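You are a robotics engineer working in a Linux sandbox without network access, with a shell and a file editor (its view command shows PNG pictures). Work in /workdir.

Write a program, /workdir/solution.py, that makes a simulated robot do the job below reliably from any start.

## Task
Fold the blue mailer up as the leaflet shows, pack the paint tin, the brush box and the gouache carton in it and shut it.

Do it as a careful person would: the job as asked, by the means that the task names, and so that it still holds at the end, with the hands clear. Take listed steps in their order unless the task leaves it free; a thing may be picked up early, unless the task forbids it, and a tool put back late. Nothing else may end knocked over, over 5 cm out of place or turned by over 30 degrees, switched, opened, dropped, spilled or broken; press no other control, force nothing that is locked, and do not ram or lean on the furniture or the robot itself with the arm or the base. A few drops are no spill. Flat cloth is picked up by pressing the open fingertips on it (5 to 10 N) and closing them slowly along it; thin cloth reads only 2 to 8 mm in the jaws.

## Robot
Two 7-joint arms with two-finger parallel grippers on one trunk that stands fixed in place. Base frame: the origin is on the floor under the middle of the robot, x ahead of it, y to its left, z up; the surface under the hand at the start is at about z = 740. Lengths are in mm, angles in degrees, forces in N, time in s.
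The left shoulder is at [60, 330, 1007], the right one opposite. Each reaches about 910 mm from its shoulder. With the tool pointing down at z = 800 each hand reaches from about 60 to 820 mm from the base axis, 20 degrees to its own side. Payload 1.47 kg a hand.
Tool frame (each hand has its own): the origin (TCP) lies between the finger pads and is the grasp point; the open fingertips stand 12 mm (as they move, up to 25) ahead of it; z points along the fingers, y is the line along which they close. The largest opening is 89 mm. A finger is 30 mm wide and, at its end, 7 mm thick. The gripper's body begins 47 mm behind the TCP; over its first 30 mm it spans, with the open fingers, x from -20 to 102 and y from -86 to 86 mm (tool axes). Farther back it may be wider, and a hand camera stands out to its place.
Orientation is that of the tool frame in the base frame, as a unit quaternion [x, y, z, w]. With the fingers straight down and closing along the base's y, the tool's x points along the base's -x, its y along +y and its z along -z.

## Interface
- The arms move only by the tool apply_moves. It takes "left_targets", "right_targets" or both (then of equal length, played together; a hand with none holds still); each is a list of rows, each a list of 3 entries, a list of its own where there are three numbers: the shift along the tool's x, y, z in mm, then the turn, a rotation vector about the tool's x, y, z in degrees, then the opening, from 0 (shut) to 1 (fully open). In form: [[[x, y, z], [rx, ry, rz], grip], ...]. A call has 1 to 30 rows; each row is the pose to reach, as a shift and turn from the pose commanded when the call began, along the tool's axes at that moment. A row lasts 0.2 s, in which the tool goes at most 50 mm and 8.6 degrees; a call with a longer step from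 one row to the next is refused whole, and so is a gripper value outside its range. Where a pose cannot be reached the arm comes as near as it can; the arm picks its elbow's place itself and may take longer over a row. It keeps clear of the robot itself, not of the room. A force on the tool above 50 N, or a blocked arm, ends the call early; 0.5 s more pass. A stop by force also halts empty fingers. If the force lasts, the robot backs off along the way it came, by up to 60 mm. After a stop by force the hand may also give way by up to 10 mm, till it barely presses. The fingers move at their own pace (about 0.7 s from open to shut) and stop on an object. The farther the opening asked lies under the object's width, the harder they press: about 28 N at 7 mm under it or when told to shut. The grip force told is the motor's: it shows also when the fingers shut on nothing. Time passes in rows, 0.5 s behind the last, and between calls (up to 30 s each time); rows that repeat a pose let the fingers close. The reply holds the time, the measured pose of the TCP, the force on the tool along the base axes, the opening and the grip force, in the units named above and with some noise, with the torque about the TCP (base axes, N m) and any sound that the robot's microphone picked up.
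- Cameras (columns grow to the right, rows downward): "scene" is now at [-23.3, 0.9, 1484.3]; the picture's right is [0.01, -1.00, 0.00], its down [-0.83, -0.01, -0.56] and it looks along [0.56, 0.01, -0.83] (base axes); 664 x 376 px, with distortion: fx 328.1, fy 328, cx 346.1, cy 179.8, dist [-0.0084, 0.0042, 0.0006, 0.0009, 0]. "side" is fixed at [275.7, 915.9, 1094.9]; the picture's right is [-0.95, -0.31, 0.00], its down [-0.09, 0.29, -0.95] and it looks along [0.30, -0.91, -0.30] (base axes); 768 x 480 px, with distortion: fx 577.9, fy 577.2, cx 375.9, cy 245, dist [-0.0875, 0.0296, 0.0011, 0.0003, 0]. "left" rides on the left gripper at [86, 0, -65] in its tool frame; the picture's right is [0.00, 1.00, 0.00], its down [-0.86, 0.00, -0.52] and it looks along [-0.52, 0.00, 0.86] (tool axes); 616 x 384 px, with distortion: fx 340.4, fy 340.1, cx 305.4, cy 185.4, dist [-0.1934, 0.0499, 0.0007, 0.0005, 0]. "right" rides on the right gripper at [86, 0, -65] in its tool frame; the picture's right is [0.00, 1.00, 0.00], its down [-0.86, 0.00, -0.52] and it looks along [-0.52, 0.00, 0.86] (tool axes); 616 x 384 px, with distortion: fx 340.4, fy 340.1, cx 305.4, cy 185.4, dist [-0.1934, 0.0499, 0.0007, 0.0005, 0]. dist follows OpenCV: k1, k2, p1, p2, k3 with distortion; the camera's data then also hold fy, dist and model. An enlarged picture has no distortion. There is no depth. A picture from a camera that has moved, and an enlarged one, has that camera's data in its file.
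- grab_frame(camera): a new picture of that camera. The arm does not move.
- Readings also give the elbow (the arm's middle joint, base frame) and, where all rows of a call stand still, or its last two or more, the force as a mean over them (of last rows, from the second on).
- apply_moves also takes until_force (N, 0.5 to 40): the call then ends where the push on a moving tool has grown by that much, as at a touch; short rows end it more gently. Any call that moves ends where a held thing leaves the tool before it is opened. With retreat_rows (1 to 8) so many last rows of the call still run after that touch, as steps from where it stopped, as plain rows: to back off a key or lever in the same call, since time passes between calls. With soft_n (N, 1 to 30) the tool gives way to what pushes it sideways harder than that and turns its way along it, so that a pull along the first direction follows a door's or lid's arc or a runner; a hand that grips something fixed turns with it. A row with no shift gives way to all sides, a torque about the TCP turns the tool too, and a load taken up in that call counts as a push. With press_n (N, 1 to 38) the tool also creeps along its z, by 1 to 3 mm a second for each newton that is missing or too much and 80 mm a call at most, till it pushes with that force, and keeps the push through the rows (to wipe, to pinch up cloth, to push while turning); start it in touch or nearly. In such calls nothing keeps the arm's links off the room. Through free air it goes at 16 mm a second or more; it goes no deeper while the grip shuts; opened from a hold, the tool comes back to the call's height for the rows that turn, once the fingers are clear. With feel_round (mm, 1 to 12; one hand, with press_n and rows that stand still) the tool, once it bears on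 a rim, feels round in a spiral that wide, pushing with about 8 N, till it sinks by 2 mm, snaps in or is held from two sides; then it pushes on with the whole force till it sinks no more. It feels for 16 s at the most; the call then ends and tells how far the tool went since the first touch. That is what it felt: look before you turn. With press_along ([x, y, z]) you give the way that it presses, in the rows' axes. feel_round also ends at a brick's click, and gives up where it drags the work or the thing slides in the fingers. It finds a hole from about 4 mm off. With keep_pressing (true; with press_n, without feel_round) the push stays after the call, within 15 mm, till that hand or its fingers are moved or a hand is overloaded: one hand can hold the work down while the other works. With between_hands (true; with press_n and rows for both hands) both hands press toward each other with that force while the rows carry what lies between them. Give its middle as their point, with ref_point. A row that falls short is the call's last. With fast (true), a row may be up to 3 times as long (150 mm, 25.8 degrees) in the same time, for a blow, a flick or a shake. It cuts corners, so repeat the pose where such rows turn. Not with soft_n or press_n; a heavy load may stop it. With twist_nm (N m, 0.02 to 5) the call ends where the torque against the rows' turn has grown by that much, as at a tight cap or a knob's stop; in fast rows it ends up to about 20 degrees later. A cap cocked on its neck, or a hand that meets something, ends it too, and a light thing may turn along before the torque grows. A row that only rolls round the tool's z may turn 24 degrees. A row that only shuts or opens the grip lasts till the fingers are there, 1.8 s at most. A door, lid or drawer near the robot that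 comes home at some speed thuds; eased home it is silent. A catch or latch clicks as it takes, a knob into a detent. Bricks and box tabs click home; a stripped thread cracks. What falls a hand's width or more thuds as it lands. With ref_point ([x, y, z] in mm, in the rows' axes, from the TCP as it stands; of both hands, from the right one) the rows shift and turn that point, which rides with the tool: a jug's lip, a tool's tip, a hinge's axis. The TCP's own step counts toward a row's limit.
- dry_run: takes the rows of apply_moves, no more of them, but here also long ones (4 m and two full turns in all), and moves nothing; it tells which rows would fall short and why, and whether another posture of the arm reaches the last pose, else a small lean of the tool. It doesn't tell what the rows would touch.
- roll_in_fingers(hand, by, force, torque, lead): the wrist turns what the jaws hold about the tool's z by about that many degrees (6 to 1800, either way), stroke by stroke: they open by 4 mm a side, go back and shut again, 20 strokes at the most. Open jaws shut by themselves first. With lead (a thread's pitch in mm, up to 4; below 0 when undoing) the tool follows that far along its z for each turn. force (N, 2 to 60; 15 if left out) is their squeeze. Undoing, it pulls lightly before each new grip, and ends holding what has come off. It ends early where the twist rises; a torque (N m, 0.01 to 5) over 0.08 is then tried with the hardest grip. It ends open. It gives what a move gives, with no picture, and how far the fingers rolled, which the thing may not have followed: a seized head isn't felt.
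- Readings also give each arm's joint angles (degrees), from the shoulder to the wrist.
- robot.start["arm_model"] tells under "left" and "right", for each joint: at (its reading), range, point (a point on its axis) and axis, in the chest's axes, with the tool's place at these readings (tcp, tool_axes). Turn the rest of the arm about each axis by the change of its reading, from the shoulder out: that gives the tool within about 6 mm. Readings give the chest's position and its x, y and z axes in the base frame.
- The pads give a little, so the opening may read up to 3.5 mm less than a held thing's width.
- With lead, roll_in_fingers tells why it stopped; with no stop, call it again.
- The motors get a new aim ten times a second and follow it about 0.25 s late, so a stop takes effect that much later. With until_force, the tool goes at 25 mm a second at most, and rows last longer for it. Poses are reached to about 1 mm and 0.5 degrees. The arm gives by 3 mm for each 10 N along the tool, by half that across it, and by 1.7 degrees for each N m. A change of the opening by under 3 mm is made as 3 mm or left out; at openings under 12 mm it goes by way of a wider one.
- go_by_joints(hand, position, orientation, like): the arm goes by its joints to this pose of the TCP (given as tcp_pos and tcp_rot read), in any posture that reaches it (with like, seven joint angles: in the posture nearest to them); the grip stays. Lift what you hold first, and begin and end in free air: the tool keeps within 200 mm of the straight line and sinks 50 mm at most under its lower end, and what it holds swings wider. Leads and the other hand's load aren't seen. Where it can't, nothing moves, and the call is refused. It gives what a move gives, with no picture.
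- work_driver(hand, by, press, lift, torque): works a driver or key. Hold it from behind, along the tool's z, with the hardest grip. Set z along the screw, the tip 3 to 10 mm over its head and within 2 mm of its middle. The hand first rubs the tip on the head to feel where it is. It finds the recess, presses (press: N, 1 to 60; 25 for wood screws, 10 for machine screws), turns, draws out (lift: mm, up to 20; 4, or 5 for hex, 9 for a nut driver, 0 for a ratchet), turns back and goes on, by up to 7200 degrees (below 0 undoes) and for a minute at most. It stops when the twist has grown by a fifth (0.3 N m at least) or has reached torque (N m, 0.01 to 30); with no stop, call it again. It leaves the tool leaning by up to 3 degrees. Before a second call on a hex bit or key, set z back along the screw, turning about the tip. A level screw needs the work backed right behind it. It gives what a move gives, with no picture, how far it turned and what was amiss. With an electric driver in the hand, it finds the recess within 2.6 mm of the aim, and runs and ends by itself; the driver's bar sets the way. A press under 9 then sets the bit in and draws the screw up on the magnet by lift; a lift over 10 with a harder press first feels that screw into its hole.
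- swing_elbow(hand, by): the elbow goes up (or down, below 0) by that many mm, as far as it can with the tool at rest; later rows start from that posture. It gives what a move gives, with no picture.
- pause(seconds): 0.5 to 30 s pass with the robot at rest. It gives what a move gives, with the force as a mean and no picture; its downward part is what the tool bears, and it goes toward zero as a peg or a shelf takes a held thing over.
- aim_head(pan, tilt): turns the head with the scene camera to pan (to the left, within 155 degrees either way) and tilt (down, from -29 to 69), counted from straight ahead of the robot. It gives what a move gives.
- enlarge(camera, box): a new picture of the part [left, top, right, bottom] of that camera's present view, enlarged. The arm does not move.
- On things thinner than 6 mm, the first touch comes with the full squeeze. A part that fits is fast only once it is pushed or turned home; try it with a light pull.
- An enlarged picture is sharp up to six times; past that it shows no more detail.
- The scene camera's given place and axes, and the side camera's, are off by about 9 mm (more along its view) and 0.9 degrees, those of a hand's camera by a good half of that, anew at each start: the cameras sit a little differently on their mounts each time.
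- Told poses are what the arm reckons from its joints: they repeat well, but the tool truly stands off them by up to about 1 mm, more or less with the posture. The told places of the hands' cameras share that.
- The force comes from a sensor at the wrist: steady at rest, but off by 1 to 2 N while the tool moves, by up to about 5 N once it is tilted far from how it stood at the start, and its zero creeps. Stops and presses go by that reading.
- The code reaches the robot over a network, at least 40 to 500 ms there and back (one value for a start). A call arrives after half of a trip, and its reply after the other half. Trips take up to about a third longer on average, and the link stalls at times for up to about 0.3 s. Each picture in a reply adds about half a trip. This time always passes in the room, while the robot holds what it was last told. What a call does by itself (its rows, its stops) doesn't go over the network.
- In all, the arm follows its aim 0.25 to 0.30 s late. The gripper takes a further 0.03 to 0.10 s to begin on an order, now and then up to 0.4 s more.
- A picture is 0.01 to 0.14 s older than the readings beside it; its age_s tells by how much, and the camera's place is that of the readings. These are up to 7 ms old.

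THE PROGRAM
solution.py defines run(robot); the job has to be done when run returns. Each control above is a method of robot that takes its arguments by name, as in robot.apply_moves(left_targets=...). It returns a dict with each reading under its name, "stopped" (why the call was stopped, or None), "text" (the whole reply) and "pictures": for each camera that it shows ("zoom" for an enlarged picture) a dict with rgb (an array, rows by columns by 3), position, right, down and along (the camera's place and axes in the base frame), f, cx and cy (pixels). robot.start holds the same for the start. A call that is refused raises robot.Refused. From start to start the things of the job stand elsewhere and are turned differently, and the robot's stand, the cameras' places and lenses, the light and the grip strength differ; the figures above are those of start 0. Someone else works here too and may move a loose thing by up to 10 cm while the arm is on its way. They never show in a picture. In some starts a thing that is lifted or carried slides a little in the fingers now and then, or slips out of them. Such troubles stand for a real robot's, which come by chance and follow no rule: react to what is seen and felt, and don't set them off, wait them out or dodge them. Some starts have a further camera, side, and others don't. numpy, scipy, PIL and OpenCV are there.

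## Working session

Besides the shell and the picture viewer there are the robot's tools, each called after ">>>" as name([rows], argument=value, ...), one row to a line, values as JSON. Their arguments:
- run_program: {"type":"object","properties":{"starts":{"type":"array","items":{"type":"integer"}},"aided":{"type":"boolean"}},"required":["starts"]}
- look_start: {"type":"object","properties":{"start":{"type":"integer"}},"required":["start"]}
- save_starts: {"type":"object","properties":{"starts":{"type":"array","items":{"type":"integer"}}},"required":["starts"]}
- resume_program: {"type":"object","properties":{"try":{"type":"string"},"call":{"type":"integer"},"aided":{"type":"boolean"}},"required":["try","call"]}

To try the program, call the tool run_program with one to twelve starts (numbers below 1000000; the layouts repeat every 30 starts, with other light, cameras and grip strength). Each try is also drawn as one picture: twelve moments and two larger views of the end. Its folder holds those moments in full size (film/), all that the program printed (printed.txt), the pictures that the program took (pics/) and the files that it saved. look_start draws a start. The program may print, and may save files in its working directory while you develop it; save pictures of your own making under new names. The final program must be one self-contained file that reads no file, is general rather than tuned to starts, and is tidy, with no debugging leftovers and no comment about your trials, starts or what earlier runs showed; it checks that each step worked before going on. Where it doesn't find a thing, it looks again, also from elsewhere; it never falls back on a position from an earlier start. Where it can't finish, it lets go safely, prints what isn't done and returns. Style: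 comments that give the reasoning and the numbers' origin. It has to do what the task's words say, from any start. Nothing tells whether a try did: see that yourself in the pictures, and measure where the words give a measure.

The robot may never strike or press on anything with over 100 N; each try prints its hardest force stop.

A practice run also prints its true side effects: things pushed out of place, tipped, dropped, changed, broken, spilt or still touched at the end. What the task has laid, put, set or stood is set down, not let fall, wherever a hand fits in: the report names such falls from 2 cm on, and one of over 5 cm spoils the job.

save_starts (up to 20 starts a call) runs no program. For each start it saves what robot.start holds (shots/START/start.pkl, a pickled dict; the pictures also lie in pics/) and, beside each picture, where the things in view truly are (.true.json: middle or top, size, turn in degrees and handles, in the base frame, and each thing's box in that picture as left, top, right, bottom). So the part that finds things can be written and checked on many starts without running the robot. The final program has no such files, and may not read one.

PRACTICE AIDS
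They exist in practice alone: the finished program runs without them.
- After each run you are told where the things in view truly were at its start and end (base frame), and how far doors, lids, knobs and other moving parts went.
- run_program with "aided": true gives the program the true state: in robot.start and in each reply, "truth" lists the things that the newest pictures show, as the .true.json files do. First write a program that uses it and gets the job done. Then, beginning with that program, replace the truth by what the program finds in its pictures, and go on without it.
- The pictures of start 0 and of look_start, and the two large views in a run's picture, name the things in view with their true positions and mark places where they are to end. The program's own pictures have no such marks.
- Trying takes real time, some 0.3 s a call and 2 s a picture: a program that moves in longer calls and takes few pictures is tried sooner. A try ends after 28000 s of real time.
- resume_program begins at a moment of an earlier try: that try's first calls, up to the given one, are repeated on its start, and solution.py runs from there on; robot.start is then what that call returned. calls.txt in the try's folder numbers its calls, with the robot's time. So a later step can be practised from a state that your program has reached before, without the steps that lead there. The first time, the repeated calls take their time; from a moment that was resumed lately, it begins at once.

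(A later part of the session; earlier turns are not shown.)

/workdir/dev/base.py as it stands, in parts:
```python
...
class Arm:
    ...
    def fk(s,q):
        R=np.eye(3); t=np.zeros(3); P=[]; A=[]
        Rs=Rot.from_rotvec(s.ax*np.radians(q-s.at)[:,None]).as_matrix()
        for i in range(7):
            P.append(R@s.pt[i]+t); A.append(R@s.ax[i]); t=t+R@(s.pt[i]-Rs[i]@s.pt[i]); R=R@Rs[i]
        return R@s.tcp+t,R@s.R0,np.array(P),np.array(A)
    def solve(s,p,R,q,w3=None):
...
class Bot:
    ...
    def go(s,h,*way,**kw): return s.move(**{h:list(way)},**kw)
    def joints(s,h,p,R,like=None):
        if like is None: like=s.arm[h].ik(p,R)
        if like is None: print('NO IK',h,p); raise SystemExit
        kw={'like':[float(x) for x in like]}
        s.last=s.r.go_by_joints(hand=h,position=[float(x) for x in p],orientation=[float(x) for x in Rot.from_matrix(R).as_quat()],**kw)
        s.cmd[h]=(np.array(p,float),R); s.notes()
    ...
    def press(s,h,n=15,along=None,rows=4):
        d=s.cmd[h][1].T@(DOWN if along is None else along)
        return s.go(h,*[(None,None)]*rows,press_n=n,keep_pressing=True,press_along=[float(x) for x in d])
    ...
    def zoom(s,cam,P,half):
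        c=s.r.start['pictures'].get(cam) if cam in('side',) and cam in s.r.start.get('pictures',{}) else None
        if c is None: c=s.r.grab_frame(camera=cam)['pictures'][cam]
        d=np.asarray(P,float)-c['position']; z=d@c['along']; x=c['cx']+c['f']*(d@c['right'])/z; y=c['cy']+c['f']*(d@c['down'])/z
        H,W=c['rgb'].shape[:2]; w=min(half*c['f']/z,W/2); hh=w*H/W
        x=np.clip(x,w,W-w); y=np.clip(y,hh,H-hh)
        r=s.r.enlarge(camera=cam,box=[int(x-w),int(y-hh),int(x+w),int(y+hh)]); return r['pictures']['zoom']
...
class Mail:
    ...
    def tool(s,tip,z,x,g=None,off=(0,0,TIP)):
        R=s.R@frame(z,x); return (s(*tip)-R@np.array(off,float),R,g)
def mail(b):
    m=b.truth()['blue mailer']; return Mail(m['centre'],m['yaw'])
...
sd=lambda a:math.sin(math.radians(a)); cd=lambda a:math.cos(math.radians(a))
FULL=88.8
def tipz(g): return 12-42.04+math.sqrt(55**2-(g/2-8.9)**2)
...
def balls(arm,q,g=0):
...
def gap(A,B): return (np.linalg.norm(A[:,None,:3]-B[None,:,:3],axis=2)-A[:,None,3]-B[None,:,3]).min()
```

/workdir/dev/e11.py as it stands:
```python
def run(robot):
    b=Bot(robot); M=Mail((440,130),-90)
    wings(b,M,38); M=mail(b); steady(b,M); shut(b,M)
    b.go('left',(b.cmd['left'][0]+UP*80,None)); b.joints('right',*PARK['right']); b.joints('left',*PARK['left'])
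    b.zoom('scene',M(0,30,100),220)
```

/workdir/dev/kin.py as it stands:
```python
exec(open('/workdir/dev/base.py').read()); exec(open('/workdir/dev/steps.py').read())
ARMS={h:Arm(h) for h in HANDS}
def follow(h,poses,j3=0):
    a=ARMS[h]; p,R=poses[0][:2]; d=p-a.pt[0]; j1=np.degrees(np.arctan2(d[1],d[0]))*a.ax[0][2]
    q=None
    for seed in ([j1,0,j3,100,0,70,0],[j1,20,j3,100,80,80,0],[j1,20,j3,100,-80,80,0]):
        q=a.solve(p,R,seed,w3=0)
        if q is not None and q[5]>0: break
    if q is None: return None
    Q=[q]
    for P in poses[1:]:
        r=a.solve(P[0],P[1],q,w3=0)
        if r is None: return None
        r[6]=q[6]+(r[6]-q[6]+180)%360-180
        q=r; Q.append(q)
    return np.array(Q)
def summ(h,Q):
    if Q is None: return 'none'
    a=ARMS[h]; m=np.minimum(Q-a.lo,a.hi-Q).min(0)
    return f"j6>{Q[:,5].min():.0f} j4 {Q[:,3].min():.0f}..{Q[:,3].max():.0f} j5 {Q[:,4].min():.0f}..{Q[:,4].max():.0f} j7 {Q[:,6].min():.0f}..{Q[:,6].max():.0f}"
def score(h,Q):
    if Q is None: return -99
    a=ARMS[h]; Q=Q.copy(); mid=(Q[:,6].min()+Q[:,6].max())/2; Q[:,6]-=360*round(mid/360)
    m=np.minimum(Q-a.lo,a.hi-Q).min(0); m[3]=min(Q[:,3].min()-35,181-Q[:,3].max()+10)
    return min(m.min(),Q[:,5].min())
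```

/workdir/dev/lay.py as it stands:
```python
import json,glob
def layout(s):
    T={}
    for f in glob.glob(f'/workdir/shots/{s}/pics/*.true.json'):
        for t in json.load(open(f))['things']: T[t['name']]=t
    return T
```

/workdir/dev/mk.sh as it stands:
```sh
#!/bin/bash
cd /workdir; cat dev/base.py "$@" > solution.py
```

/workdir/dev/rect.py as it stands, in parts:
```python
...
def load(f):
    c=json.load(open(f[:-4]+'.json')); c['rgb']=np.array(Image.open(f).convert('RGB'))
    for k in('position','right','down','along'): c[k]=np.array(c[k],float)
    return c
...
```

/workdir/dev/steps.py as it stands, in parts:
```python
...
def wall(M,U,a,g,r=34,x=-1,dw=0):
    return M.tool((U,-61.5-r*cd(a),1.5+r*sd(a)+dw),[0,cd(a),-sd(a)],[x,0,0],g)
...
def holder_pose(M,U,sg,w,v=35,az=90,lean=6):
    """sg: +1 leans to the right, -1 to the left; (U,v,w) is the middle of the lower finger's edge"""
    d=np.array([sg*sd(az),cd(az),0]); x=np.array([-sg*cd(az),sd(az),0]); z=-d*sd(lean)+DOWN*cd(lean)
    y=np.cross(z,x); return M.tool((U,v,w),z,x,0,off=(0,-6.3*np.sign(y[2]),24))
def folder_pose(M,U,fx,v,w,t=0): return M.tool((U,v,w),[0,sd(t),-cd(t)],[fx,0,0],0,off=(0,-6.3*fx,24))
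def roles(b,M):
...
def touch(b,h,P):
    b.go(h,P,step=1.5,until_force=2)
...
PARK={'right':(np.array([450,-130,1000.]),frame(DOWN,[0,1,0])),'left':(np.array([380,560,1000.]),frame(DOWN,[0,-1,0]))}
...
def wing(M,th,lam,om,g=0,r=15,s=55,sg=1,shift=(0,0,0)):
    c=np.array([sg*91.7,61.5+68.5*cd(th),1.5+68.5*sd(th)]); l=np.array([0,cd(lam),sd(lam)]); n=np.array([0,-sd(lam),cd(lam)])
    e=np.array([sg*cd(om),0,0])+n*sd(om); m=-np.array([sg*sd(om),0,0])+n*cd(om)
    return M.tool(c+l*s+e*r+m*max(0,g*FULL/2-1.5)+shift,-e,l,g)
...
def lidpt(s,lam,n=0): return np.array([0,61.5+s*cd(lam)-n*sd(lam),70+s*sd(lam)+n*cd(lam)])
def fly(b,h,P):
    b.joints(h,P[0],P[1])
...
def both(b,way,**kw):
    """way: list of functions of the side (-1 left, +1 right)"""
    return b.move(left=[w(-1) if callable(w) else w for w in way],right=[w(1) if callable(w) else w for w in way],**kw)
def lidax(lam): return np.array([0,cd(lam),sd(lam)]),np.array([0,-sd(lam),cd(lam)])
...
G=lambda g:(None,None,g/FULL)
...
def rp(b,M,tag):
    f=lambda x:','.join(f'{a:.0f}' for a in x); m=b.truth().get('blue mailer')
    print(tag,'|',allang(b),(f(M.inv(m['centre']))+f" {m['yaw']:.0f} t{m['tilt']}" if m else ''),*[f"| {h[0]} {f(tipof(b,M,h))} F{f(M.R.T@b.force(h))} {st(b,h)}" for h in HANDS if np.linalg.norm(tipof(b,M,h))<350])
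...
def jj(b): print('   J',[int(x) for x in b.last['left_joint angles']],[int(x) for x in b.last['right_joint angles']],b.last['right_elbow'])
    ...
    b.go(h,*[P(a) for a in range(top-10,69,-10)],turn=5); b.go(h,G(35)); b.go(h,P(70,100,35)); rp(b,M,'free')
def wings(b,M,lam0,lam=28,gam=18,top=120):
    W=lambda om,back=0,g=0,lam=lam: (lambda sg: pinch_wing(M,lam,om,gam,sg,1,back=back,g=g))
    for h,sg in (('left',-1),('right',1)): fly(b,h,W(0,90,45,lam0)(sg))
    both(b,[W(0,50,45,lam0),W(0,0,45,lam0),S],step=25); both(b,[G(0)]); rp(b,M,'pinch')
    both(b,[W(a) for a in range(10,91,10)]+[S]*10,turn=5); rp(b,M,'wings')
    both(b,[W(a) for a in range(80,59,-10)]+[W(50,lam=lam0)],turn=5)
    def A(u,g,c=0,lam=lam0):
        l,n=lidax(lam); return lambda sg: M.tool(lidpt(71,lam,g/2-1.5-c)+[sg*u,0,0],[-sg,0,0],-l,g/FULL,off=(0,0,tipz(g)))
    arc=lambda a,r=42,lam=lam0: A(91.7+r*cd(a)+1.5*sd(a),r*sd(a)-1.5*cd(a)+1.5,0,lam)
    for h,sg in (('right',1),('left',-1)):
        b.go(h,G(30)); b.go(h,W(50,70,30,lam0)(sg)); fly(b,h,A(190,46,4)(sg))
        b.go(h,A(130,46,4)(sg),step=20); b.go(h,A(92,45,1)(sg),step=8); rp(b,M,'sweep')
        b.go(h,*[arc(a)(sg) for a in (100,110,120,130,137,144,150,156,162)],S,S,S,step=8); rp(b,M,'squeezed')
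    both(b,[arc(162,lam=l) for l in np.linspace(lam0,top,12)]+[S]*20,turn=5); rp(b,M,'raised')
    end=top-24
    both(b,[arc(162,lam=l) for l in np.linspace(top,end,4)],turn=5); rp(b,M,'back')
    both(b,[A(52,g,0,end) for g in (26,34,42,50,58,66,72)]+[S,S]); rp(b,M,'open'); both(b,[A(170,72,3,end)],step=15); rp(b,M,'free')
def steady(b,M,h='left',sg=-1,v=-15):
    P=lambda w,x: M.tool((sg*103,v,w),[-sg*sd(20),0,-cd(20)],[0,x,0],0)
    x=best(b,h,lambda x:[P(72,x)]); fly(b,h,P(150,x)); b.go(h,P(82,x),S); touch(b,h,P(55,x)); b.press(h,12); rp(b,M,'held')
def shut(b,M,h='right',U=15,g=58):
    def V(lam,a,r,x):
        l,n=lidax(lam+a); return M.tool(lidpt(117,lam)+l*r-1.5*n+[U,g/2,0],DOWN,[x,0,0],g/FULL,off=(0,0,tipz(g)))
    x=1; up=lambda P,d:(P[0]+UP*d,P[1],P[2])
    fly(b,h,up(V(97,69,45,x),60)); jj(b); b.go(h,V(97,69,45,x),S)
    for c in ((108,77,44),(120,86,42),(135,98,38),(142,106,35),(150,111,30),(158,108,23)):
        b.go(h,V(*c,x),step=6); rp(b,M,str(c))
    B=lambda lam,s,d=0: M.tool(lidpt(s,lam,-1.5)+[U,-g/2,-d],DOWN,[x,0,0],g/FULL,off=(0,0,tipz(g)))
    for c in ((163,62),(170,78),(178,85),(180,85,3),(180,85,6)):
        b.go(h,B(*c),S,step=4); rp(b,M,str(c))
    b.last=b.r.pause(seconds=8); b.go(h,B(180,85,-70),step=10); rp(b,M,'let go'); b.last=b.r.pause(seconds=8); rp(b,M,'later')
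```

```bash
cd /workdir; python3 - <<'E'
s=open('dev/steps.py').read()
i=s.index('    def A(u,g,c=0,lam=lam0):'); j=s.index('def steady')
s=s[:i]+'''    def A(u,g,c=0,lam=lam0,shut=False):
        l,n=lidax(lam); return lambda sg: M.tool(lidpt(71,lam,g/2-1.5-c)+[sg*u,0,0],[-sg,0,0],-l,0 if shut else g/FULL,off=(0,0,tipz(g)))
    arc=lambda a,r=40,lam=lam0: A(91.7+r*cd(a)+1.5*sd(a),r*sd(a)-1.5*cd(a)+1.5,0,lam)
    flat=lambda lam: A(54,9,0,lam,True)
    for h,sg in (('right',1),('left',-1)):
        b.go(h,G(30)); b.go(h,W(50,70,30,lam0)(sg)); fly(b,h,A(190,46,4)(sg))
        b.go(h,A(130,46,4)(sg),step=20); b.go(h,A(92,43,1)(sg),step=8); rp(b,M,'sweep')
        b.go(h,*[arc(a)(sg) for a in (100,110,120,130,137,144,150,156,162)],S,flat(lam0)(sg),step=5); b.go(h,G(0)); rp(b,M,'squeezed')
    both(b,[flat(l) for l in np.linspace(lam0,top,12)]+[S]*20,turn=5); rp(b,M,'raised')
    end=top-24
    both(b,[flat(l) for l in np.linspace(top,end,4)],turn=5); rp(b,M,'back')
    for h,sg in (('left',-1),('right',1)):
        b.go(h,*[arc(a,lam=end)(sg) for a in range(160,95,-10)],A(110,46,2,end)(sg),step=6); b.go(h,A(170,46,4,end)(sg)); rp(b,M,'free')
        if h=='left': steady(b,M)
'''+s[j:]
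s=s.replace('gam=18,top=120','gam=18,top=125')
open('dev/steps.py','w').write(s)
E
sed -i 's/wings(b,M,38); M=mail(b); steady(b,M); shut(b,M)/wings(b,M,38); M=mail(b); shut(b,M)/; s/Mail((440,130),-90)/Mail((438,130),-90)/' dev/e11.py; dev/mk.sh dev/steps.py dev/e11.py
```

```text
(no output)
```

>>> resume_program(try="043_start0", call=150, aided=true)

```text
start 0: the program ran to its end; ended at 524 s after 52 calls; force stops 0; side effects: none; picture: runs/046_start0/film.png
truly, at the start (base frame, mm): blue mailer middle [510.0, 226.0, 741.0], turned -120.0 degrees; paint tin middle [546.0, -226.0, 757.0], turned -57.0 degrees; blue mailer inside top [514.0, 224.0, 743.0], turned -120.0 degrees; brush box middle [480.0, -268.0, 757.0], turned -57.0 degrees; gouache carton middle [424.0, -304.0, 757.0], turned -57.0 degrees; blue mailer right front ear middle [365.0, 163.0, 741.0], turned to -0.0 degrees (shut 90.0, open 0.0); blue mailer right outer wall middle [441.0, 107.0, 741.0], turned to 0.0 degrees (shut 90.0, open 0.0); blue mailer right wall top middle [422.0, 74.0, 741.0], turned to 0.0 degrees (shut 90.0, open 0.0); blue mailer front wall middle [427.0, 274.0, 741.0], turned to 0.0 degrees (shut 90.0, open 0.0); goods board middle [487.0, -264.0, 744.0], turned -57.0 degrees; blue mailer right inner wall middle [404.0, 42.0, 741.0], turned to 0.0 degrees (shut 90.0, open 0.0); blue mailer right back ear middle [529.0, 69.0, 741.0], turned to 0.0 degrees (shut 90.0, open 0.0); blue mailer back wall middle [594.0, 178.0, 741.0], turned to -0.0 degrees (shut 90.0, open 0.0); blue mailer left front ear middle [492.0, 384.0, 741.0], turned to -0.0 degrees (shut 90.0, open 0.0); blue mailer left outer wall middle [579.0, 346.0, 741.0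], turned to 0.0 degrees (shut 90.0, open 0.0); blue mailer right lid wing middle [617.0, 29.0, 741.0], turned to 0.0 degrees (shut 90.0, open 0.0)
truly, at the end (base frame, mm): blue mailer middle [583.0, 50.0, 741.0], turned -53.0 degrees; paint tin middle [564.0, 76.0, 768.0], turned -53.0 degrees; blue mailer inside top [586.0, 52.0, 743.0], turned -53.0 degrees; brush box middle [601.0, 81.0, 751.0], turned -55.0 degrees; gouache carton middle [577.0, 52.0, 751.0], turned -52.0 degrees; blue mailer tuck flap middle [618.0, 76.0, 947.0], turned to 61.5 degrees (shut 90.0, open 0.0); blue mailer front wall middle [533.0, 13.0, 776.0], turned to 89.9 degrees (shut 90.0, open 0.0); blue mailer right lid wing middle [667.0, 6.0, 873.0], turned to 103.6 degrees (shut 90.0, open 0.0); blue mailer right wall top middle [643.0, -30.0, 811.0], turned to 82.8 degrees (shut 90.0, open 0.0); goods board middle [487.0, -264.0, 744.0], turned -57.0 degrees; blue mailer right inner wall middle [641.0, -27.0, 777.0], turned to 96.6 degrees (shut 90.0, open 0.0); blue mailer right outer wall middle [645.0, -33.0, 776.0], turned to 89.6 degrees (shut 90.0, open 0.0); blue mailer lid middle [635.0, 89.0, 870.0], turned to -4.3 degrees (shut 90.0, open 0.0); blue mailer left lid wing middle [563.0, 143.0, 873.0], turned to 102.4 degrees (shut 90.0, open 0.0); blue mailer left wall top middle [522.0, 130.0, 811.0], turned to 83.3 degrees (shut 90.0, open 0.0); blue mailer left front ear middle [495.0, 109.0, 775.0], turned to 89.6 degrees (shut 90.0, open 0.0)
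truly, parts that move: blue mailer right front ear turns from 90 (shut) to 0 (open) degrees: -0 at the start, -0 to -0 on the way, -0 at the end; blue mailer right outer wall turns from 90 (shut) to 0 (open) degrees: 0 at the start, 0 to 89.6 on the way, 89.6 at the end; blue mailer right wall top turns from 90 (shut) to 0 (open) degrees: 0 at the start, 0 to 82.8 on the way, 82.8 at the end; blue mailer front wall turns from 90 (shut) to 0 (open) degrees: 0 at the start, 0 to 89.9 on the way, 89.9 at the end; blue mailer right inner wall turns from 90 (shut) to 0 (open) degrees: 0 at the start, 0 to 96.6 on the way, 96.6 at the end; blue mailer right back ear turns from 90 (shut) to 0 (open) degrees: 0 at the start, 0 to 89.6 on the way, 89.6 at the end; blue mailer back wall turns from 90 (shut) to 0 (open) degrees: -0 at the start, -0 to 90.1 on the way, 90.1 at the end; blue mailer left front ear turns from 90 (shut) to 0 (open) degrees: -0 at the start, -0 to 89.6 on the way, 89.6 at the end
,3 g=2.7/25N | r 56,115,117 F4,-0,-0 g=8.1/28N
sweep | L=-52 TF=69 LW=93 RW=172 -2,-1,1 -91 t0 | l -92,106,129 F-3,1,-0 g=43.2/1N | r 55,115,117 F0,1,2 g=8.1/28N
squeezed | L=-52 TF=69 LW=172 RW=172 -0,-2,2 -90 t0 | l -57,115,116 F-6,2,-0 g=7.6/28N | r 56,115,117 F3,-1,3 g=8.1/28N
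raised | L=36 TF=69 LW=172 RW=172 1,-1,2 -90 t0 | l -57,19,127 F-6,0,2 g=7.6/28N | r 56,18,128 F5,-2,6 g=8.1/27N
back | L=12 TF=69 LW=172 RW=172 1,-1,2 -90 t0 | l -57,45,140 F-6,2,1 g=7.6/28N | r 56,45,141 F5,-2,7 g=8.1/28N
free | L=12 TF=69 LW=103 RW=172 -0,-1,2 -90 t0 | l -170,30,136 F-1,1,0 g=46.4/0N | r 55,45,141 F3,-0,6 g=8.1/28N
held | L=13 TF=115 LW=103 RW=172 -1,0,2 -90 t1 | l -104,-14,79 F-3,-3,10 g=0.0/22N | r 55,45,141 F0,2,-2 g=8.1/28N
free | L=7 LW=103 RW=104 4,4,1 -92 t0 | l -103,-14,70 F0,-2,11 g=0.0/21N | r 169,31,138 F1,1,-1 g=45.6/0N
   J [6, -3, 0, 148, 34, 37, -22] [46, 26, 0, 72, 0, 81, 138] [183.0, -199.0, 1245.0]
(108, 77, 44) | L=-4 TF=62 LW=102 RW=104 71,144,1 -53 t0 | l -106,-23,59 F-0,1,0 g=0.0/21N | r 15,11,177 F0,0,-1 g=57.5/0N
(120, 86, 42) | L=-4 TF=62 LW=102 RW=104 71,144,1 -53 t0 | l -106,-23,59 F0,1,0 g=0.0/22N | r 15,-6,151 F0,0,-1 g=57.5/0N
(135, 98, 38) | L=-4 TF=62 LW=102 RW=104 71,144,1 -53 t0 | l -106,-23,59 F0,1,0 g=0.0/21N | r 14,-17,120 F0,0,-1 g=57.5/0N
(142, 106, 35) | L=-4 TF=62 LW=102 RW=104 71,144,1 -53 t0 | l -106,-23,59 F0,1,0 g=0.0/22N | r 15,-16,107 F-0,0,-0 g=57.5/0N
(150, 111, 30) | L=-4 TF=62 LW=102 RW=104 71,144,1 -53 t0 | l -106,-23,59 F-0,1,0 g=0.0/22N | r 14,-17,96 F-0,0,-1 g=57.5/0N
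(158, 108, 23) | L=-4 TF=62 LW=102 RW=104 71,144,1 -53 t0 | l -106,-23,59 F0,1,0 g=0.0/22N | r 15,-22,89 F0,-0,-1 g=57.5/0N
(163, 62) | L=-4 TF=62 LW=102 RW=104 71,144,1 -53 t0 | l -106,-23,59 F0,1,0 g=0.0/22N | r 15,-27,87 F-0,0,-1 g=57.5/0N
(170, 78) | L=-4 TF=62 LW=102 RW=104 71,144,1 -53 t0 | l -106,-23,59 F0,1,0 g=0.0/22N | r 15,-44,83 F0,0,-0 g=57.5/0N
(178, 85) | L=-4 TF=62 LW=102 RW=104 71,144,1 -53 t0 | l -106,-23,59 F0,1,0 g=0.0/21N | r 15,-52,72 F-0,0,-0 g=57.5/0N
(180, 85, 3) | L=-4 TF=62 LW=102 RW=104 71,144,1 -53 t0 | l -106,-23,59 F0,1,0 g=0.0/22N | r 15,-53,66 F0,0,-1 g=57.5/0N
(180, 85, 6) | L=-4 TF=62 LW=102 RW=104 71,144,1 -53 t0 | l -106,-23,59 F0,1,0 g=0.0/22N | r 15,-52,63 F0,0,-0 g=57.5/0N
let go | L=-4 TF=62 LW=102 RW=104 71,144,1 -53 t0 | l -106,-23,59 F0,1,0 g=0.0/21N | r 15,-53,139 F-0,0,-1 g=57.5/0N
later | L=-4 TF=62 LW=102 RW=104 71,144,1 -53 t0 | l -106,-23,59 F-0,0,0 g=0.0/22N | r 15,-53,139 F-0,0,-1 g=57.5/0N
```

```bash
cd /workdir; python3 - <<'E'
s=open('dev/steps.py').read()
i=s.index('def steady'); j=s.index('def shut')
s=s[:i]+'''def steady(b,M,h='left',sg=-1,v=-15):
    P=lambda u,w: M.tool((sg*u,v,w),[-sg*sd(20),0,-cd(20)],[sg,0,0],0,off=(-15,0,24))
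    fly(b,h,P(220,150)); b.go(h,P(130,100),P(97,84),S); touch(b,h,P(97,55)); b.press(h,12); rp(b,M,'held')
'''+s[j:]
s=s.replace("fly(b,h,up(V(97,69,45,x),60)); jj(b);","P=V(97,69,45,x); fly(b,h,(P[0]+M.R@[230,0,70],P[1])); b.go(h,up(P,60)); jj(b);")
open('dev/steps.py','w').write(s)
E
sed -n 165,190p runs/046_start0/calls.txt | tr '\n' ';'
cat > dev/e12.py <<'E'
def run(robot):
    b=Bot(robot); M=Mail((438,130),-90); b.grip['right']=0; end=101
    def A(u,g,c=0,lam=0,shut=False):
        l,n=lidax(lam); return lambda sg: M.tool(lidpt(71,lam,g/2-1.5-c)+[sg*u,0,0],[-sg,0,0],-l,0 if shut else g/FULL,off=(0,0,tipz(g)))
    arc=lambda a,r=40,lam=0: A(91.7+r*cd(a)+1.5*sd(a),r*sd(a)-1.5*cd(a)+1.5,0,lam)
    steady(b,M); h,sg='right',1
    b.go(h,*[arc(a,lam=end)(sg) for a in range(160,95,-10)],A(110,46,2,end)(sg),step=6); b.go(h,A(170,46,4,end)(sg)); rp(b,M,'free')
    M=mail(b); shut(b,M)
    b.go('left',(b.cmd['left'][0]+UP*80,None)); b.joints('right',*PARK['right']); b.joints('left',*PARK['left'])
    b.zoom('scene',M(0,30,100),220)
E
dev/mk.sh dev/steps.py dev/e12.py
```

```text
165 432.3 s apply_moves;166 436.1 s go_by_joints;167 437.5 s apply_moves;168 439.3 s apply_moves;169 443.1 s apply_moves;170 444.0 s apply_moves;171 450.8 s apply_moves;172 454.2 s apply_moves;173 456.4 s apply_moves;174 459.8 s apply_moves;175 461.0 s apply_moves;176 463.0 s go_by_joints;177 464.4 s apply_moves;178 465.6 s apply_moves;179 467.2 s apply_moves;180 470.6 s apply_moves;181 471.8 s apply_moves;182 475.2 s go_by_joints;183 476.6 s apply_moves;184 478.4 s apply_moves;185 480.2 s apply_moves;186 482.2 s apply_moves;187 483.6 s apply_moves;188 484.7 s apply_moves;189 485.9 s apply_moves;190 487.3 s apply_moves;
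```

>>> resume_program(try="046_start0", call=175, aided=true)

```text
start 0: the program ran to its end; ended at 532 s after 29 calls; force stops 0; side effects: none; picture: runs/047_start0/film.png
truly, at the start (base frame, mm): blue mailer middle [510.0, 226.0, 741.0], turned -120.0 degrees; paint tin middle [546.0, -226.0, 757.0], turned -57.0 degrees; blue mailer inside top [514.0, 224.0, 743.0], turned -120.0 degrees; brush box middle [480.0, -268.0, 757.0], turned -57.0 degrees; gouache carton middle [424.0, -304.0, 757.0], turned -57.0 degrees; blue mailer right front ear middle [365.0, 163.0, 741.0], turned to -0.0 degrees (shut 90.0, open 0.0); blue mailer right outer wall middle [441.0, 107.0, 741.0], turned to 0.0 degrees (shut 90.0, open 0.0); blue mailer right wall top middle [422.0, 74.0, 741.0], turned to 0.0 degrees (shut 90.0, open 0.0); blue mailer front wall middle [427.0, 274.0, 741.0], turned to 0.0 degrees (shut 90.0, open 0.0); goods board middle [487.0, -264.0, 744.0], turned -57.0 degrees; blue mailer right inner wall middle [404.0, 42.0, 741.0], turned to 0.0 degrees (shut 90.0, open 0.0); blue mailer right back ear middle [529.0, 69.0, 741.0], turned to 0.0 degrees (shut 90.0, open 0.0); blue mailer back wall middle [594.0, 178.0, 741.0], turned to -0.0 degrees (shut 90.0, open 0.0); blue mailer left front ear middle [492.0, 384.0, 741.0], turned to -0.0 degrees (shut 90.0, open 0.0); blue mailer left outer wall middle [579.0, 346.0, 741.0], turned to 0.0 degrees (shut 90.0, open 0.0); blue mailer right lid wing middle [617.0, 29.0, 741.0], turned to 0.0 degrees (shut 90.0, open 0.0)
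truly, at the end (base frame, mm): blue mailer middle [438.0, 130.0, 741.0], turned -90.0 degrees; paint tin middle [440.0, 131.0, 768.0], turned -91.0 degrees; brush box middle [478.0, 130.0, 751.0], turned -90.0 degrees; blue mailer right wall top middle [438.0, 30.0, 811.0], turned to 82.8 degrees (shut 90.0, open 0.0); blue mailer right outer wall middle [438.0, 27.0, 776.0], turned to 89.6 degrees (shut 90.0, open 0.0); blue mailer right inner wall middle [438.0, 34.0, 777.0], turned to 96.6 degrees (shut 90.0, open 0.0); blue mailer right back ear middle [471.0, 30.0, 774.0], turned to 89.6 degrees (shut 90.0, open 0.0); blue mailer right lid wing middle [439.0, 44.0, 783.0], turned to 103.2 degrees (shut 90.0, open 0.0); blue mailer right front ear middle [404.0, 30.0, 775.0], turned to 89.5 degrees (shut 90.0, open 0.0); goods board middle [487.0, -264.0, 744.0], turned -57.0 degrees; blue mailer lid middle [438.0, 130.0, 808.0], turned to 91.1 degrees (shut 90.0, open 0.0); blue mailer back wall middle [499.0, 130.0, 776.0], turned to 91.1 degrees (shut 90.0, open 0.0); blue mailer tuck flap middle [379.0, 130.0, 775.0], turned to 88.6 degrees (shut 90.0, open 0.0); blue mailer front wall middle [376.0, 130.0, 776.0], turned to 89.3 degrees (shut 90.0, open 0.0); blue mailer left wall top middle [438.0, 230.0, 811.0], turned to 82.6 degrees (shut 90.0, open 0.0); blue mailer left front ear middle [404.0, 230.0, 775.0], turned to 89.5 degrees (shut 90.0, open 0.0)
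truly, parts that move: blue mailer right front ear turns from 90 (shut) to 0 (open) degrees: -0 at the start, -0 to 89.5 on the way, 89.5 at the end; blue mailer right outer wall turns from 90 (shut) to 0 (open) degrees: 0 at the start, 0 to 89.6 on the way, 89.6 at the end; blue mailer right wall top turns from 90 (shut) to 0 (open) degrees: 0 at the start, 0 to 82.8 on the way, 82.8 at the end; blue mailer front wall turns from 90 (shut) to 0 (open) degrees: 0 at the start, 0 to 89.9 on the way, 89.3 at the end; blue mailer right inner wall turns from 90 (shut) to 0 (open) degrees: 0 at the start, 0 to 96.6 on the way, 96.6 at the end; blue mailer right back ear turns from 90 (shut) to 0 (open) degrees: 0 at the start, 0 to 89.6 on the way, 89.6 at the end; blue mailer back wall turns from 90 (shut) to 0 (open) degrees: -0 at the start, -0 to 91.1 on the way, 91.1 at the end; blue mailer left front ear turns from 90 (shut) to 0 (open) degrees: -0 at the start, -0 to 89.5 on the way, 89.5 at the end
held | L=11 TF=69 LW=103 RW=172 -0,-1,1 -90 t0 | l -111,-15,69 F-1,-5,12 g=0.0/22N | r 55,45,141 F0,1,-1 g=8.1/28N
free | L=7 LW=103 RW=104 -0,-1,1 -90 t0 | l -111,-14,69 F-1,-3,11 g=0.0/22N | r 169,30,136 F1,1,-1 g=45.9/0N
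   J [-9, -4, 14, 148, 34, 40, 66] [38, 27, 12, 72, -5, 81, 140] [193.0, -209.1, 1243.9]
(108, 77, 44) | L=18 TF=80 LW=103 RW=103 0,1,1 -90 t0 | l -112,-13,69 F-1,-3,11 g=0.0/22N | r 15,10,177 F-0,0,0 g=58.1/0N
(120, 86, 42) | L=29 TF=89 LW=103 RW=103 0,1,1 -90 t0 | l -112,-13,69 F-1,-2,11 g=0.0/22N | r 15,-7,152 F-0,-1,1 g=58.1/0N
(135, 98, 38) | L=42 TF=100 LW=103 RW=103 0,1,1 -90 t0 | l -111,-13,69 F-1,-3,12 g=0.0/23N | r 15,-16,122 F1,-1,3 g=58.9/2N
(142, 106, 35) | L=49 TF=107 LW=103 RW=103 0,1,1 -90 t0 | l -111,-13,69 F-1,-2,11 g=0.0/22N | r 14,-16,110 F0,-1,5 g=59.1/4N
(150, 111, 30) | L=57 TF=115 LW=103 RW=103 0,1,1 -90 t0 | l -112,-12,69 F-1,-3,13 g=0.0/21N | r 14,-16,100 F0,-2,5 g=60.5/5N
(158, 108, 23) | L=64 TF=115 LW=103 RW=103 0,1,1 -90 t0 | l -112,-12,69 F-1,-3,13 g=0.0/22N | r 14,-20,92 F-0,-1,6 g=60.5/7N
(163, 62) | L=69 TF=104 LW=103 RW=103 0,1,1 -90 t0 | l -111,-12,69 F-1,-2,12 g=0.0/22N | r 14,-26,89 F0,-1,5 g=58.9/4N
   STOP stopped in row 3 (right hand): the held thing left the tool; the commanded pose is now the measured one
(170, 78) | L=78 TF=100 LW=103 RW=103 0,1,1 -90 t0 | l -111,-12,69 F-1,-2,12 g=0.0/22N | r 14,-43,83 F0,2,2 g=57.5/1N
(178, 85) | L=87 TF=93 LW=103 RW=103 0,1,1 -90 t0 | l -111,-12,69 F-1,-2,12 g=0.0/22N | r 15,-52,72 F0,1,1 g=57.5/1N
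(180, 85, 3) | L=90 TF=89 LW=103 RW=103 0,1,1 -90 t0 | l -111,-12,69 F-1,-2,12 g=0.0/22N | r 15,-52,67 F1,0,4 g=57.5/1N
(180, 85, 6) | L=91 TF=89 LW=103 RW=103 0,1,1 -90 t0 | l -111,-12,69 F-1,-2,12 g=0.0/21N | r 15,-51,66 F2,1,5 g=58.1/2N
let go | L=91 TF=88 LW=103 RW=103 0,1,1 -90 t0 | l -111,-12,69 F-1,-2,12 g=0.0/22N | r 14,-52,139 F1,0,-1 g=57.2/0N
later | L=91 TF=89 LW=103 RW=103 0,1,1 -90 t0 | l -111,-12,69 F-1,-1,12 g=0.0/22N | r 15,-52,139 F0,-0,-1 g=57.2/0N
```

```bash
cd /workdir; ls runs/047_start0/pics/*.png; cp $(ls runs/047_start0/pics/*zoom*.png | tail -1) view/z.png; cat runs/047_start0/printed.txt | head -3
```

```text
runs/047_start0/pics/254_scene.png
runs/047_start0/pics/255_zoom.png
held | L=11 TF=69 LW=103 RW=172 -0,-1,1 -90 t0 | l -111,-15,69 F-1,-5,12 g=0.0/22N | r 55,45,141 F0,1,-1 g=8.1/28N
free | L=7 LW=103 RW=104 -0,-1,1 -90 t0 | l -111,-14,69 F-1,-3,11 g=0.0/22N | r 169,30,136 F1,1,-1 g=45.9/0N
   J [-9, -4, 14, 148, 34, 40, 66] [38, 27, 12, 72, -5, 81, 140] [193.0, -209.1, 1243.9]
```

View /workdir/view/z.png

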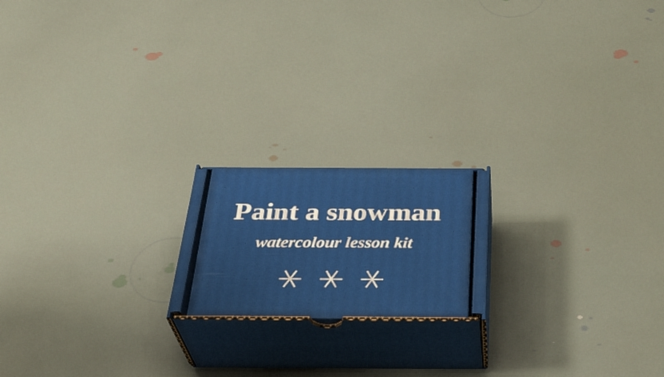

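```bash
cd /workdir; cat > dev/t4.py <<'E'
exec(open('/workdir/dev/kin.py').read())
import glob,sys
sys.path.insert(0,'dev')
from lay import layout
print({layout(s)['blue mailer']['foot_top_z'][0] for s in range(30) if 'blue mailer' in layout(s)})
def mn(a,p,R,q,W):
    for it in range(30):
        x,Q,P,A=a.fk(q); e=np.r_[p-x,200*Rot.from_matrix(R@Q.T).as_rotvec()]
        if np.linalg.norm(e)<0.2: break
        J=np.vstack([np.cross(A,x-P).T,200*A.T]); d=np.degrees(W*(J.T@np.linalg.solve((J*W)@J.T+10*np.eye(6),e))); q=q+d
    return q
for f in ('runs/043_start0/log.pkl','runs/046_start0/log.pkl','runs/047_start0/log.pkl'):
    for h,q0,c0,rows,q1 in pickle.load(open(f,'rb')):
        a=ARMS[h]; q=np.array(q0); q1=np.array(q1)
        if abs(q1-q).max()<12: continue
        for p,R,g in rows: q=mn(a,p,R,q,np.ones(7))
        print(h[0],len(rows),np.round(q0).astype(int),np.round(q1).astype(int),np.round(q-q1).astype(int),np.round(np.linalg.norm(a.fk(q)[2][3]-a.fk(q1)[2][3])))
E
python3 dev/t4.py | tail -42
```

```text
{740.0}
l 4 [ 24 -15   2 145   0  50 133] [ 23  -3   2 150   0  33 133] [ 1  0 -1  0  0  0  0] 0.0
l 7 [ 23  -3   2 150   0  33 134] [ 24  -5   2 152   0  33 116] [0 0 0 0 0 0 0] 1.0
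l 3 [ 24  -5   2 152   0  33 116] [ 24 -18   2 146   1  52 115] [ 1  0 -1  0  0  0  0] 1.0
r 30 [ 10  55   5  69  71  84 111] [ 17  24   8 123 128  57 -47] [-2  0  2  0 -1 -1  0] 4.0
r 10 [ 17  24   8 123 128  57 -47] [ 15  26   8 110  91  50  30] [0 0 0 0 0 0 0] 0.0
l 5 [-27  57   1  70  54 113 -85] [-21  49   3  88  56 102 -90] [ 1  0 -1  0  0  0  0] 2.0
l 29 [-21  49   3  88  56 102 -90] [ 16   5  -3 128  -3  38  15] [ 2  0 -2  0  0  0  0] 1.0
r 29 [  6  45   5  96  77  83 -87] [ 60  28 -25  98   8  49  34] [-1  0  1  0 -1  0  1] 2.0
l 9 [ 16   5  -3 128  -3  38  15] [ -1   6  -3 130  57  49 -65] [0 0 0 0 0 0 0] 0.0
r 9 [ 60  28 -25  98   8  49  34] [ 31  15   0 121  68  26 -46] [ 0  0  0  0 -1  0  0] 1.0
l 13 [-26  31   9 126  71  93   8] [-25  33   9 122  72  93  26] [0 0 0 0 0 0 0] 0.0
r 13 [ 11  32   9 124 105  78   7] [ 10  34  10 120 104  78  24] [ 1  0 -1  0  0  0  0] 2.0
l 5 [-27  57   2  70  53 113 -85] [-21  48   4  89  56 102 -90] [ 0  0 -1  0  0  0  0] 1.0
l 29 [-21  48   4  89  56 101 -90] [ 15   5  -2 128  -3  37  15] [ 2  0 -1  0  0  0  0] 2.0
r 29 [  6  44   5  96  77  82 -87] [ 60  28 -25  98   7  48  34] [-1  0  1  0 -1  0  1] 3.0
l 9 [ 15   5  -2 128  -3  37  15] [ -2   6  -3 131  58  48 -65] [0 0 0 0 0 0 0] 1.0
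r 9 [ 60  28 -25  98   7  48  34] [ 31  15   0 121  67  26 -46] [0 0 0 0 0 0 0] 0.0
l 30 [-21  44   6 108  74  94  81] [-28  32  10 128  70  93 -14] [0 0 0 0 0 0 0] 2.0
r 30 [  9  44   9 107 100  77  80] [ 12  32   8 127 106  80 -16] [0 0 0 0 0 0 0] 1.0
l 7 [-28  32  10 128  70  93 -14] [-26  32   9 124  71  94  13] [0 0 0 0 0 0 0] 2.0
r 7 [ 12  32   8 127 106  80 -16] [ 11  33   9 122 104  79  12] [1 0 0 0 1 0 0] 2.0
l 2 [  6  -3   0 149  34  37 -22] [  5 -14   0 145  26  51 -13] [ 0 -3 -1 -1  0  3  0] 14.0
l 5 [-21 -11   3 140  23  60  60] [-10  -6  14 148  34  42  68] [0 0 0 0 0 0 0] 0.0
r 6 [ 24  -3   4 110   0  73 118] [ 39  27  12  72  -6  81 141] [0 0 0 0 0 0 0] 0.0
l 2 [-10  -4  14 148  35  40  66] [-11 -15  13 144  30  53  73] [ 0  0  0 -1  0  2  0] 2.0
```

```bash
cd /workdir; cat >> dev/kin.py <<'E'
class FB: arm=ARMS
def interp(poses,step=30,turn=10):
    out=[poses[0][:2]]
    for P in poses[1:]:
        p,R=out[-1]; d=Rot.from_matrix(R.T@P[1]).as_rotvec(); n=max(1,math.ceil(np.linalg.norm(P[0]-p)/step),math.ceil(np.degrees(np.linalg.norm(d))/turn))
        out+=[(p+(P[0]-p)*k/n,R@Rot.from_rotvec(d*k/n).as_matrix()) for k in range(1,n+1)]
    return out
def mn(a,p,R,q):
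    for it in range(25):
        x,Q,P,A=a.fk(q); e=np.r_[p-x,200*Rot.from_matrix(R@Q.T).as_rotvec()]
        if np.linalg.norm(e)<0.5: return q
        J=np.vstack([np.cross(A,x-P).T,200*A.T]); q=q+np.degrees(J.T@np.linalg.solve(J@J.T+10*np.eye(6),e))
def track(h,poses):
    a=ARMS[h]; Q=follow(h,poses[:1])
    if Q is None: return None
    q=Q[0]; Q=[]
    for p,R in interp(poses):
        q=mn(a,p,R,q)
        if q is None: return None
        Q.append(q)
    return np.array(Q)
def G2(Ql,Qr,gl=0,gr=0):
    if Ql is None or Qr is None: return -99
    return min(gap(balls(ARMS['left'],a,gl),balls(ARMS['right'],c,gr)) for a in Ql[::max(1,len(Ql)//4)] for c in list(Qr[::max(1,len(Qr)//4)])+[Qr[-1]])
E
cat > dev/t5.py <<'E'
exec(open('/workdir/dev/kin.py').read())
print(roles(FB,Mail((510,226),-120)))
for yaw in (-95,-110,-125):
  for y in (240,300):
    o=f'{yaw} {y}'
    for x in (360,450,535):
        M=Mail((x,y),yaw); r=roles(FB,M)
        L=track('left',[wall(M,-45,72,0,130),wall(M,-45,72,0,40),wall(M,-45,60,0,46,dw=60),wall(M,-45,95,0,46),wall(M,-45,57,0,46)])
        P=lambda th: wing(M,th,np.interp(th,[0,40,110,158],[0,85,90,112]),np.interp(th,[15,45],[40,0]))
        R=track('right',[wing(M,0,0,40,0.45,shift=(90,0,80)),wing(M,0,0,40,0.45)]+[P(t) for t in range(0,159,15)]+[wing(M,90,76,-25)])
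        o+=f" | {x} {r[1][0] if len(r)>1 else ''}{r[3:]} B{score('left',L):.0f},{score('right',R):.0f},{G2(L,R):.0f}"
    print(o)
E
python3 dev/t5.py
```

```text
(np.float64(19.828514665619274), 'left', 'right', 45, 1, 1, 0, 19)
-95 240 | 360 r(45, -1, -1, -16, 28) B-99,-16,-99 | 450 l(45, 1, 1, 0, 12) B-30,-12,141 | 535 l(45, 1, 1, 0, 27) B-26,-9,141
-95 300 | 360 r(-45, -1, -1, -24, 26) B-99,-11,-99 | 450 l(45, 1, -1, 0, 8) B-28,-10,141 | 535 r(45, -1, -1, -57, 62) B-1,-11,141
-110 240 | 360 r(45, -1, -1, -30, 27) B-99,-13,-99 | 450 l(45, 1, 1, 0, 8) B-29,-9,141 | 535 l(45, 1, -1, 0, 24) B4,-7,141
-110 300 | 360 r(45, -1, -1, -37, 24) B-99,-10,-99 | 450 l(45, 1, 1, 0, 6) B7,2,141 | 535 r(45, -1, -1, -50, 40) B9,0,141
-125 240 | 360 l(-45, 1, -1, 0, 1) B2,-33,137 | 450 l(-45, 1, -1, 0, 17) B14,-24,137 | 535 l(45, 1, -1, 0, 24) B14,-18,137
-125 300 | 360 l(-45, 1, 1, 0, 3) B10,-40,137 | 450 l(45, 1, -1, 0, 7) B19,-35,137 | 535 () B18,-30,138
```

```bash
cd /workdir; cat >> dev/kin.py <<'E'
def det(h,Q):
    if Q is None: return 'none'
    a=ARMS[h]; m=np.minimum(Q-a.lo,a.hi-Q).min(0); i=m.argmin()
    s=min(np.linalg.svd(np.vstack([np.cross(A,x-P).T,200*A.T]),compute_uv=False)[-1] for x,_,P,A in map(a.fk,Q))
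    return f"j{i+1}:{m[i]:.0f} s{s:.0f}"+(f" e{min(a.fk(q)[2][3][1] for q in Q):.0f}" if h=='right' else '')
E
cat > dev/t5.py <<'E'
exec(open('/workdir/dev/kin.py').read())
for yaw in (-95,-110,-125):
  for y in (240,300):
    o=f'{yaw} {y}'
    for x in (360,450,535):
        M=Mail((x,y),yaw)
        L=track('left',[wall(M,-45,72,0,130),wall(M,-45,72,0,40),wall(M,-45,60,0,46,dw=60),wall(M,-45,95,0,46),wall(M,-45,57,0,46)])
        P=lambda th: wing(M,th,np.interp(th,[0,40,110,158],[0,85,90,112]),np.interp(th,[15,45],[40,0]))
        R=track('right',[wing(M,0,0,40,0.45,shift=(90,0,80)),wing(M,0,0,40,0.45)]+[P(t) for t in range(0,159,15)]+[wing(M,90,76,-25)])
        o+=f" | {x} L {det('left',L)} R {det('right',R)}"
    print(o)
print(R[::4].round())
for yaw in (-80,-95,-110,-125):
  for y in (220,280):
    for x in (360,450,535):
      M=Mail((x,y),yaw); o=f'{yaw} {y} {x}'
      for F,H,sg in (('right','left',-1),('left','right',1)):
       for U in (45,-45):
        qh=track(H,[holder_pose(M,U,sg,90),holder_pose(M,U,sg,3)]); bb=[]
        for fx in (1,-1):
            qf=track(F,[folder_pose(M,U,fx,*c) for c in ((-150,90,0),(-138,0,0),(-90,50,10),(-46,60,25),(-130,130,10))])
            if qf is None or qh is None: continue
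            m=min(np.minimum(q-ARMS[h].lo,ARMS[h].hi-q).min() for h,q in ((H,qh),(F,qf)))
            g=min(gap(balls(ARMS[H],qh[-1])[:-6],balls(ARMS[F],q)[:-6]) for q in qf)
            bb.append((round(min(m,g)),fx,round(m),round(g)))
        o+=f" | {F[0]}{U} {max(bb)[1:] if bb else '-'}"
      print(o)
E
python3 dev/t5.py
```

```text
-95 240 | 360 L none R j7:-16 s50 e-259 | 450 L j4:-5 s29 R j7:-12 s43 e-252 | 535 L j4:10 s2 R j7:-9 s38 e-297
-95 300 | 360 L none R j7:-11 s44 e-233 | 450 L j4:-5 s18 R j7:-10 s35 e-226 | 535 L j4:14 s11 R j7:-11 s20 e-287
-110 240 | 360 L none R j7:-13 s52 e-281 | 450 L j4:1 s14 R j7:-9 s46 e-265 | 535 L j4:21 s20 R j7:-7 s37 e-257
-110 300 | 360 L none R j5:-10 s47 e-254 | 450 L j4:5 s22 R j7:2 s40 e-239 | 535 L j4:23 s27 R j7:0 s29 e-231
-125 240 | 360 L j4:-8 s26 R j5:-33 s39 e-305 | 450 L j4:12 s32 R j5:-24 s43 e-277 | 535 L j4:29 s34 R j5:-18 s42 e-260
-125 300 | 360 L j4:0 s38 R j5:-40 s34 e-274 | 450 L j4:16 s41 R j5:-35 s37 e-250 | 535 L j4:32 s42 R j5:-30 s36 e-233
[[  36.   24.    0.  114.  112.   16.  -35.]
 [  38.   42.   -0.   96.  115.   14.  -37.]
 [  54.   46.  -15.   92.  146.   10.  -68.]
 [  92.   58.  -54.  105.  183.   27.  -96.]
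 [ 103.   75.  -64.  118.  193.   63. -111.]
 [ 111.   77.  -67.  122.  193.   66. -118.]
 [ 122.   84.  -66.  118.  205.   56. -138.]
 [  98.   85.  -66.  117.  189.   96. -106.]]
-80 220 360 | r45 (1, -1, -13) | r-45 (1, 3, -11) | l45 (1, 6, -3) | l-45 -
-80 220 450 | r45 (1, 12, -13) | r-45 (1, 13, -19) | l45 (1, 19, -8) | l-45 (1, 7, -2)
-80 220 535 | r45 (1, 25, -13) | r-45 (1, 23, -29) | l45 (1, 32, -10) | l-45 -
-80 280 360 | r45 (1, 3, -10) | r-45 (-1, 22, -22) | l45 (1, -3, 0) | l-45 -
-80 280 450 | r45 (1, 14, -13) | r-45 (1, 15, -32) | l45 (1, 12, -4) | l-45 -
-80 280 535 | r45 (1, 25, -22) | r-45 (-1, 50, -43) | l45 - | l-45 -
-95 220 360 | r45 (-1, 29, -12) | r-45 (1, -8, -27) | l45 (1, -2, 1) | l-45 -
-95 220 450 | r45 (1, -3, -27) | r-45 (1, 1, -41) | l45 (1, 12, 0) | l-45 (1, 6, 0)
-95 220 535 | r45 (1, 7, -42) | r-45 (1, 10, -59) | l45 (1, 25, 0) | l-45 -
-95 280 360 | r45 (1, -10, -23) | r-45 (1, -5, -26) | l45 - | l-45 -
-95 280 450 | r45 (1, -1, -37) | r-45 (1, 4, -41) | l45 (1, 6, 0) | l-45 -
-95 280 535 | r45 (1, 8, -54) | r-45 - | l45 - | l-45 -
-110 220 360 | r45 (1, 0, -29) | r-45 (1, -1, -37) | l45 - | l-45 -
-110 220 450 | r45 (1, -15, -43) | r-45 (1, -9, -40) | l45 (1, 6, 0) | l-45 (1, 9, 0)
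-110 220 535 | r45 (-1, 64, -62) | r-45 - | l45 (1, 21, 0) | l-45 -
-110 280 360 | r45 (1, 1, -31) | r-45 - | l45 - | l-45 (1, -8, 1)
-110 280 450 | r45 (-1, 42, -38) | r-45 - | l45 (1, 3, 1) | l-45 -
-110 280 535 | r45 (1, -5, -55) | r-45 - | l45 - | l-45 -
-125 220 360 | r45 (1, 15, -59) | r-45 - | l45 - | l-45 (1, -2, 1)
-125 220 450 | r45 (1, 8, -63) | r-45 - | l45 (1, 6, 0) | l-45 (1, 4, 0)
-125 220 535 | r45 (1, 1, -68) | r-45 - | l45 (1, 12, 0) | l-45 -
-125 280 360 | r45 (1, 17, -69) | r-45 - | l45 - | l-45 (1, 1, 0)
-125 280 450 | r45 (1, 9, -70) | r-45 - | l45 (1, 5, 0) | l-45 -
-125 280 535 | r45 - | r-45 - | l45 (1, 2, 0) | l-45 -
```

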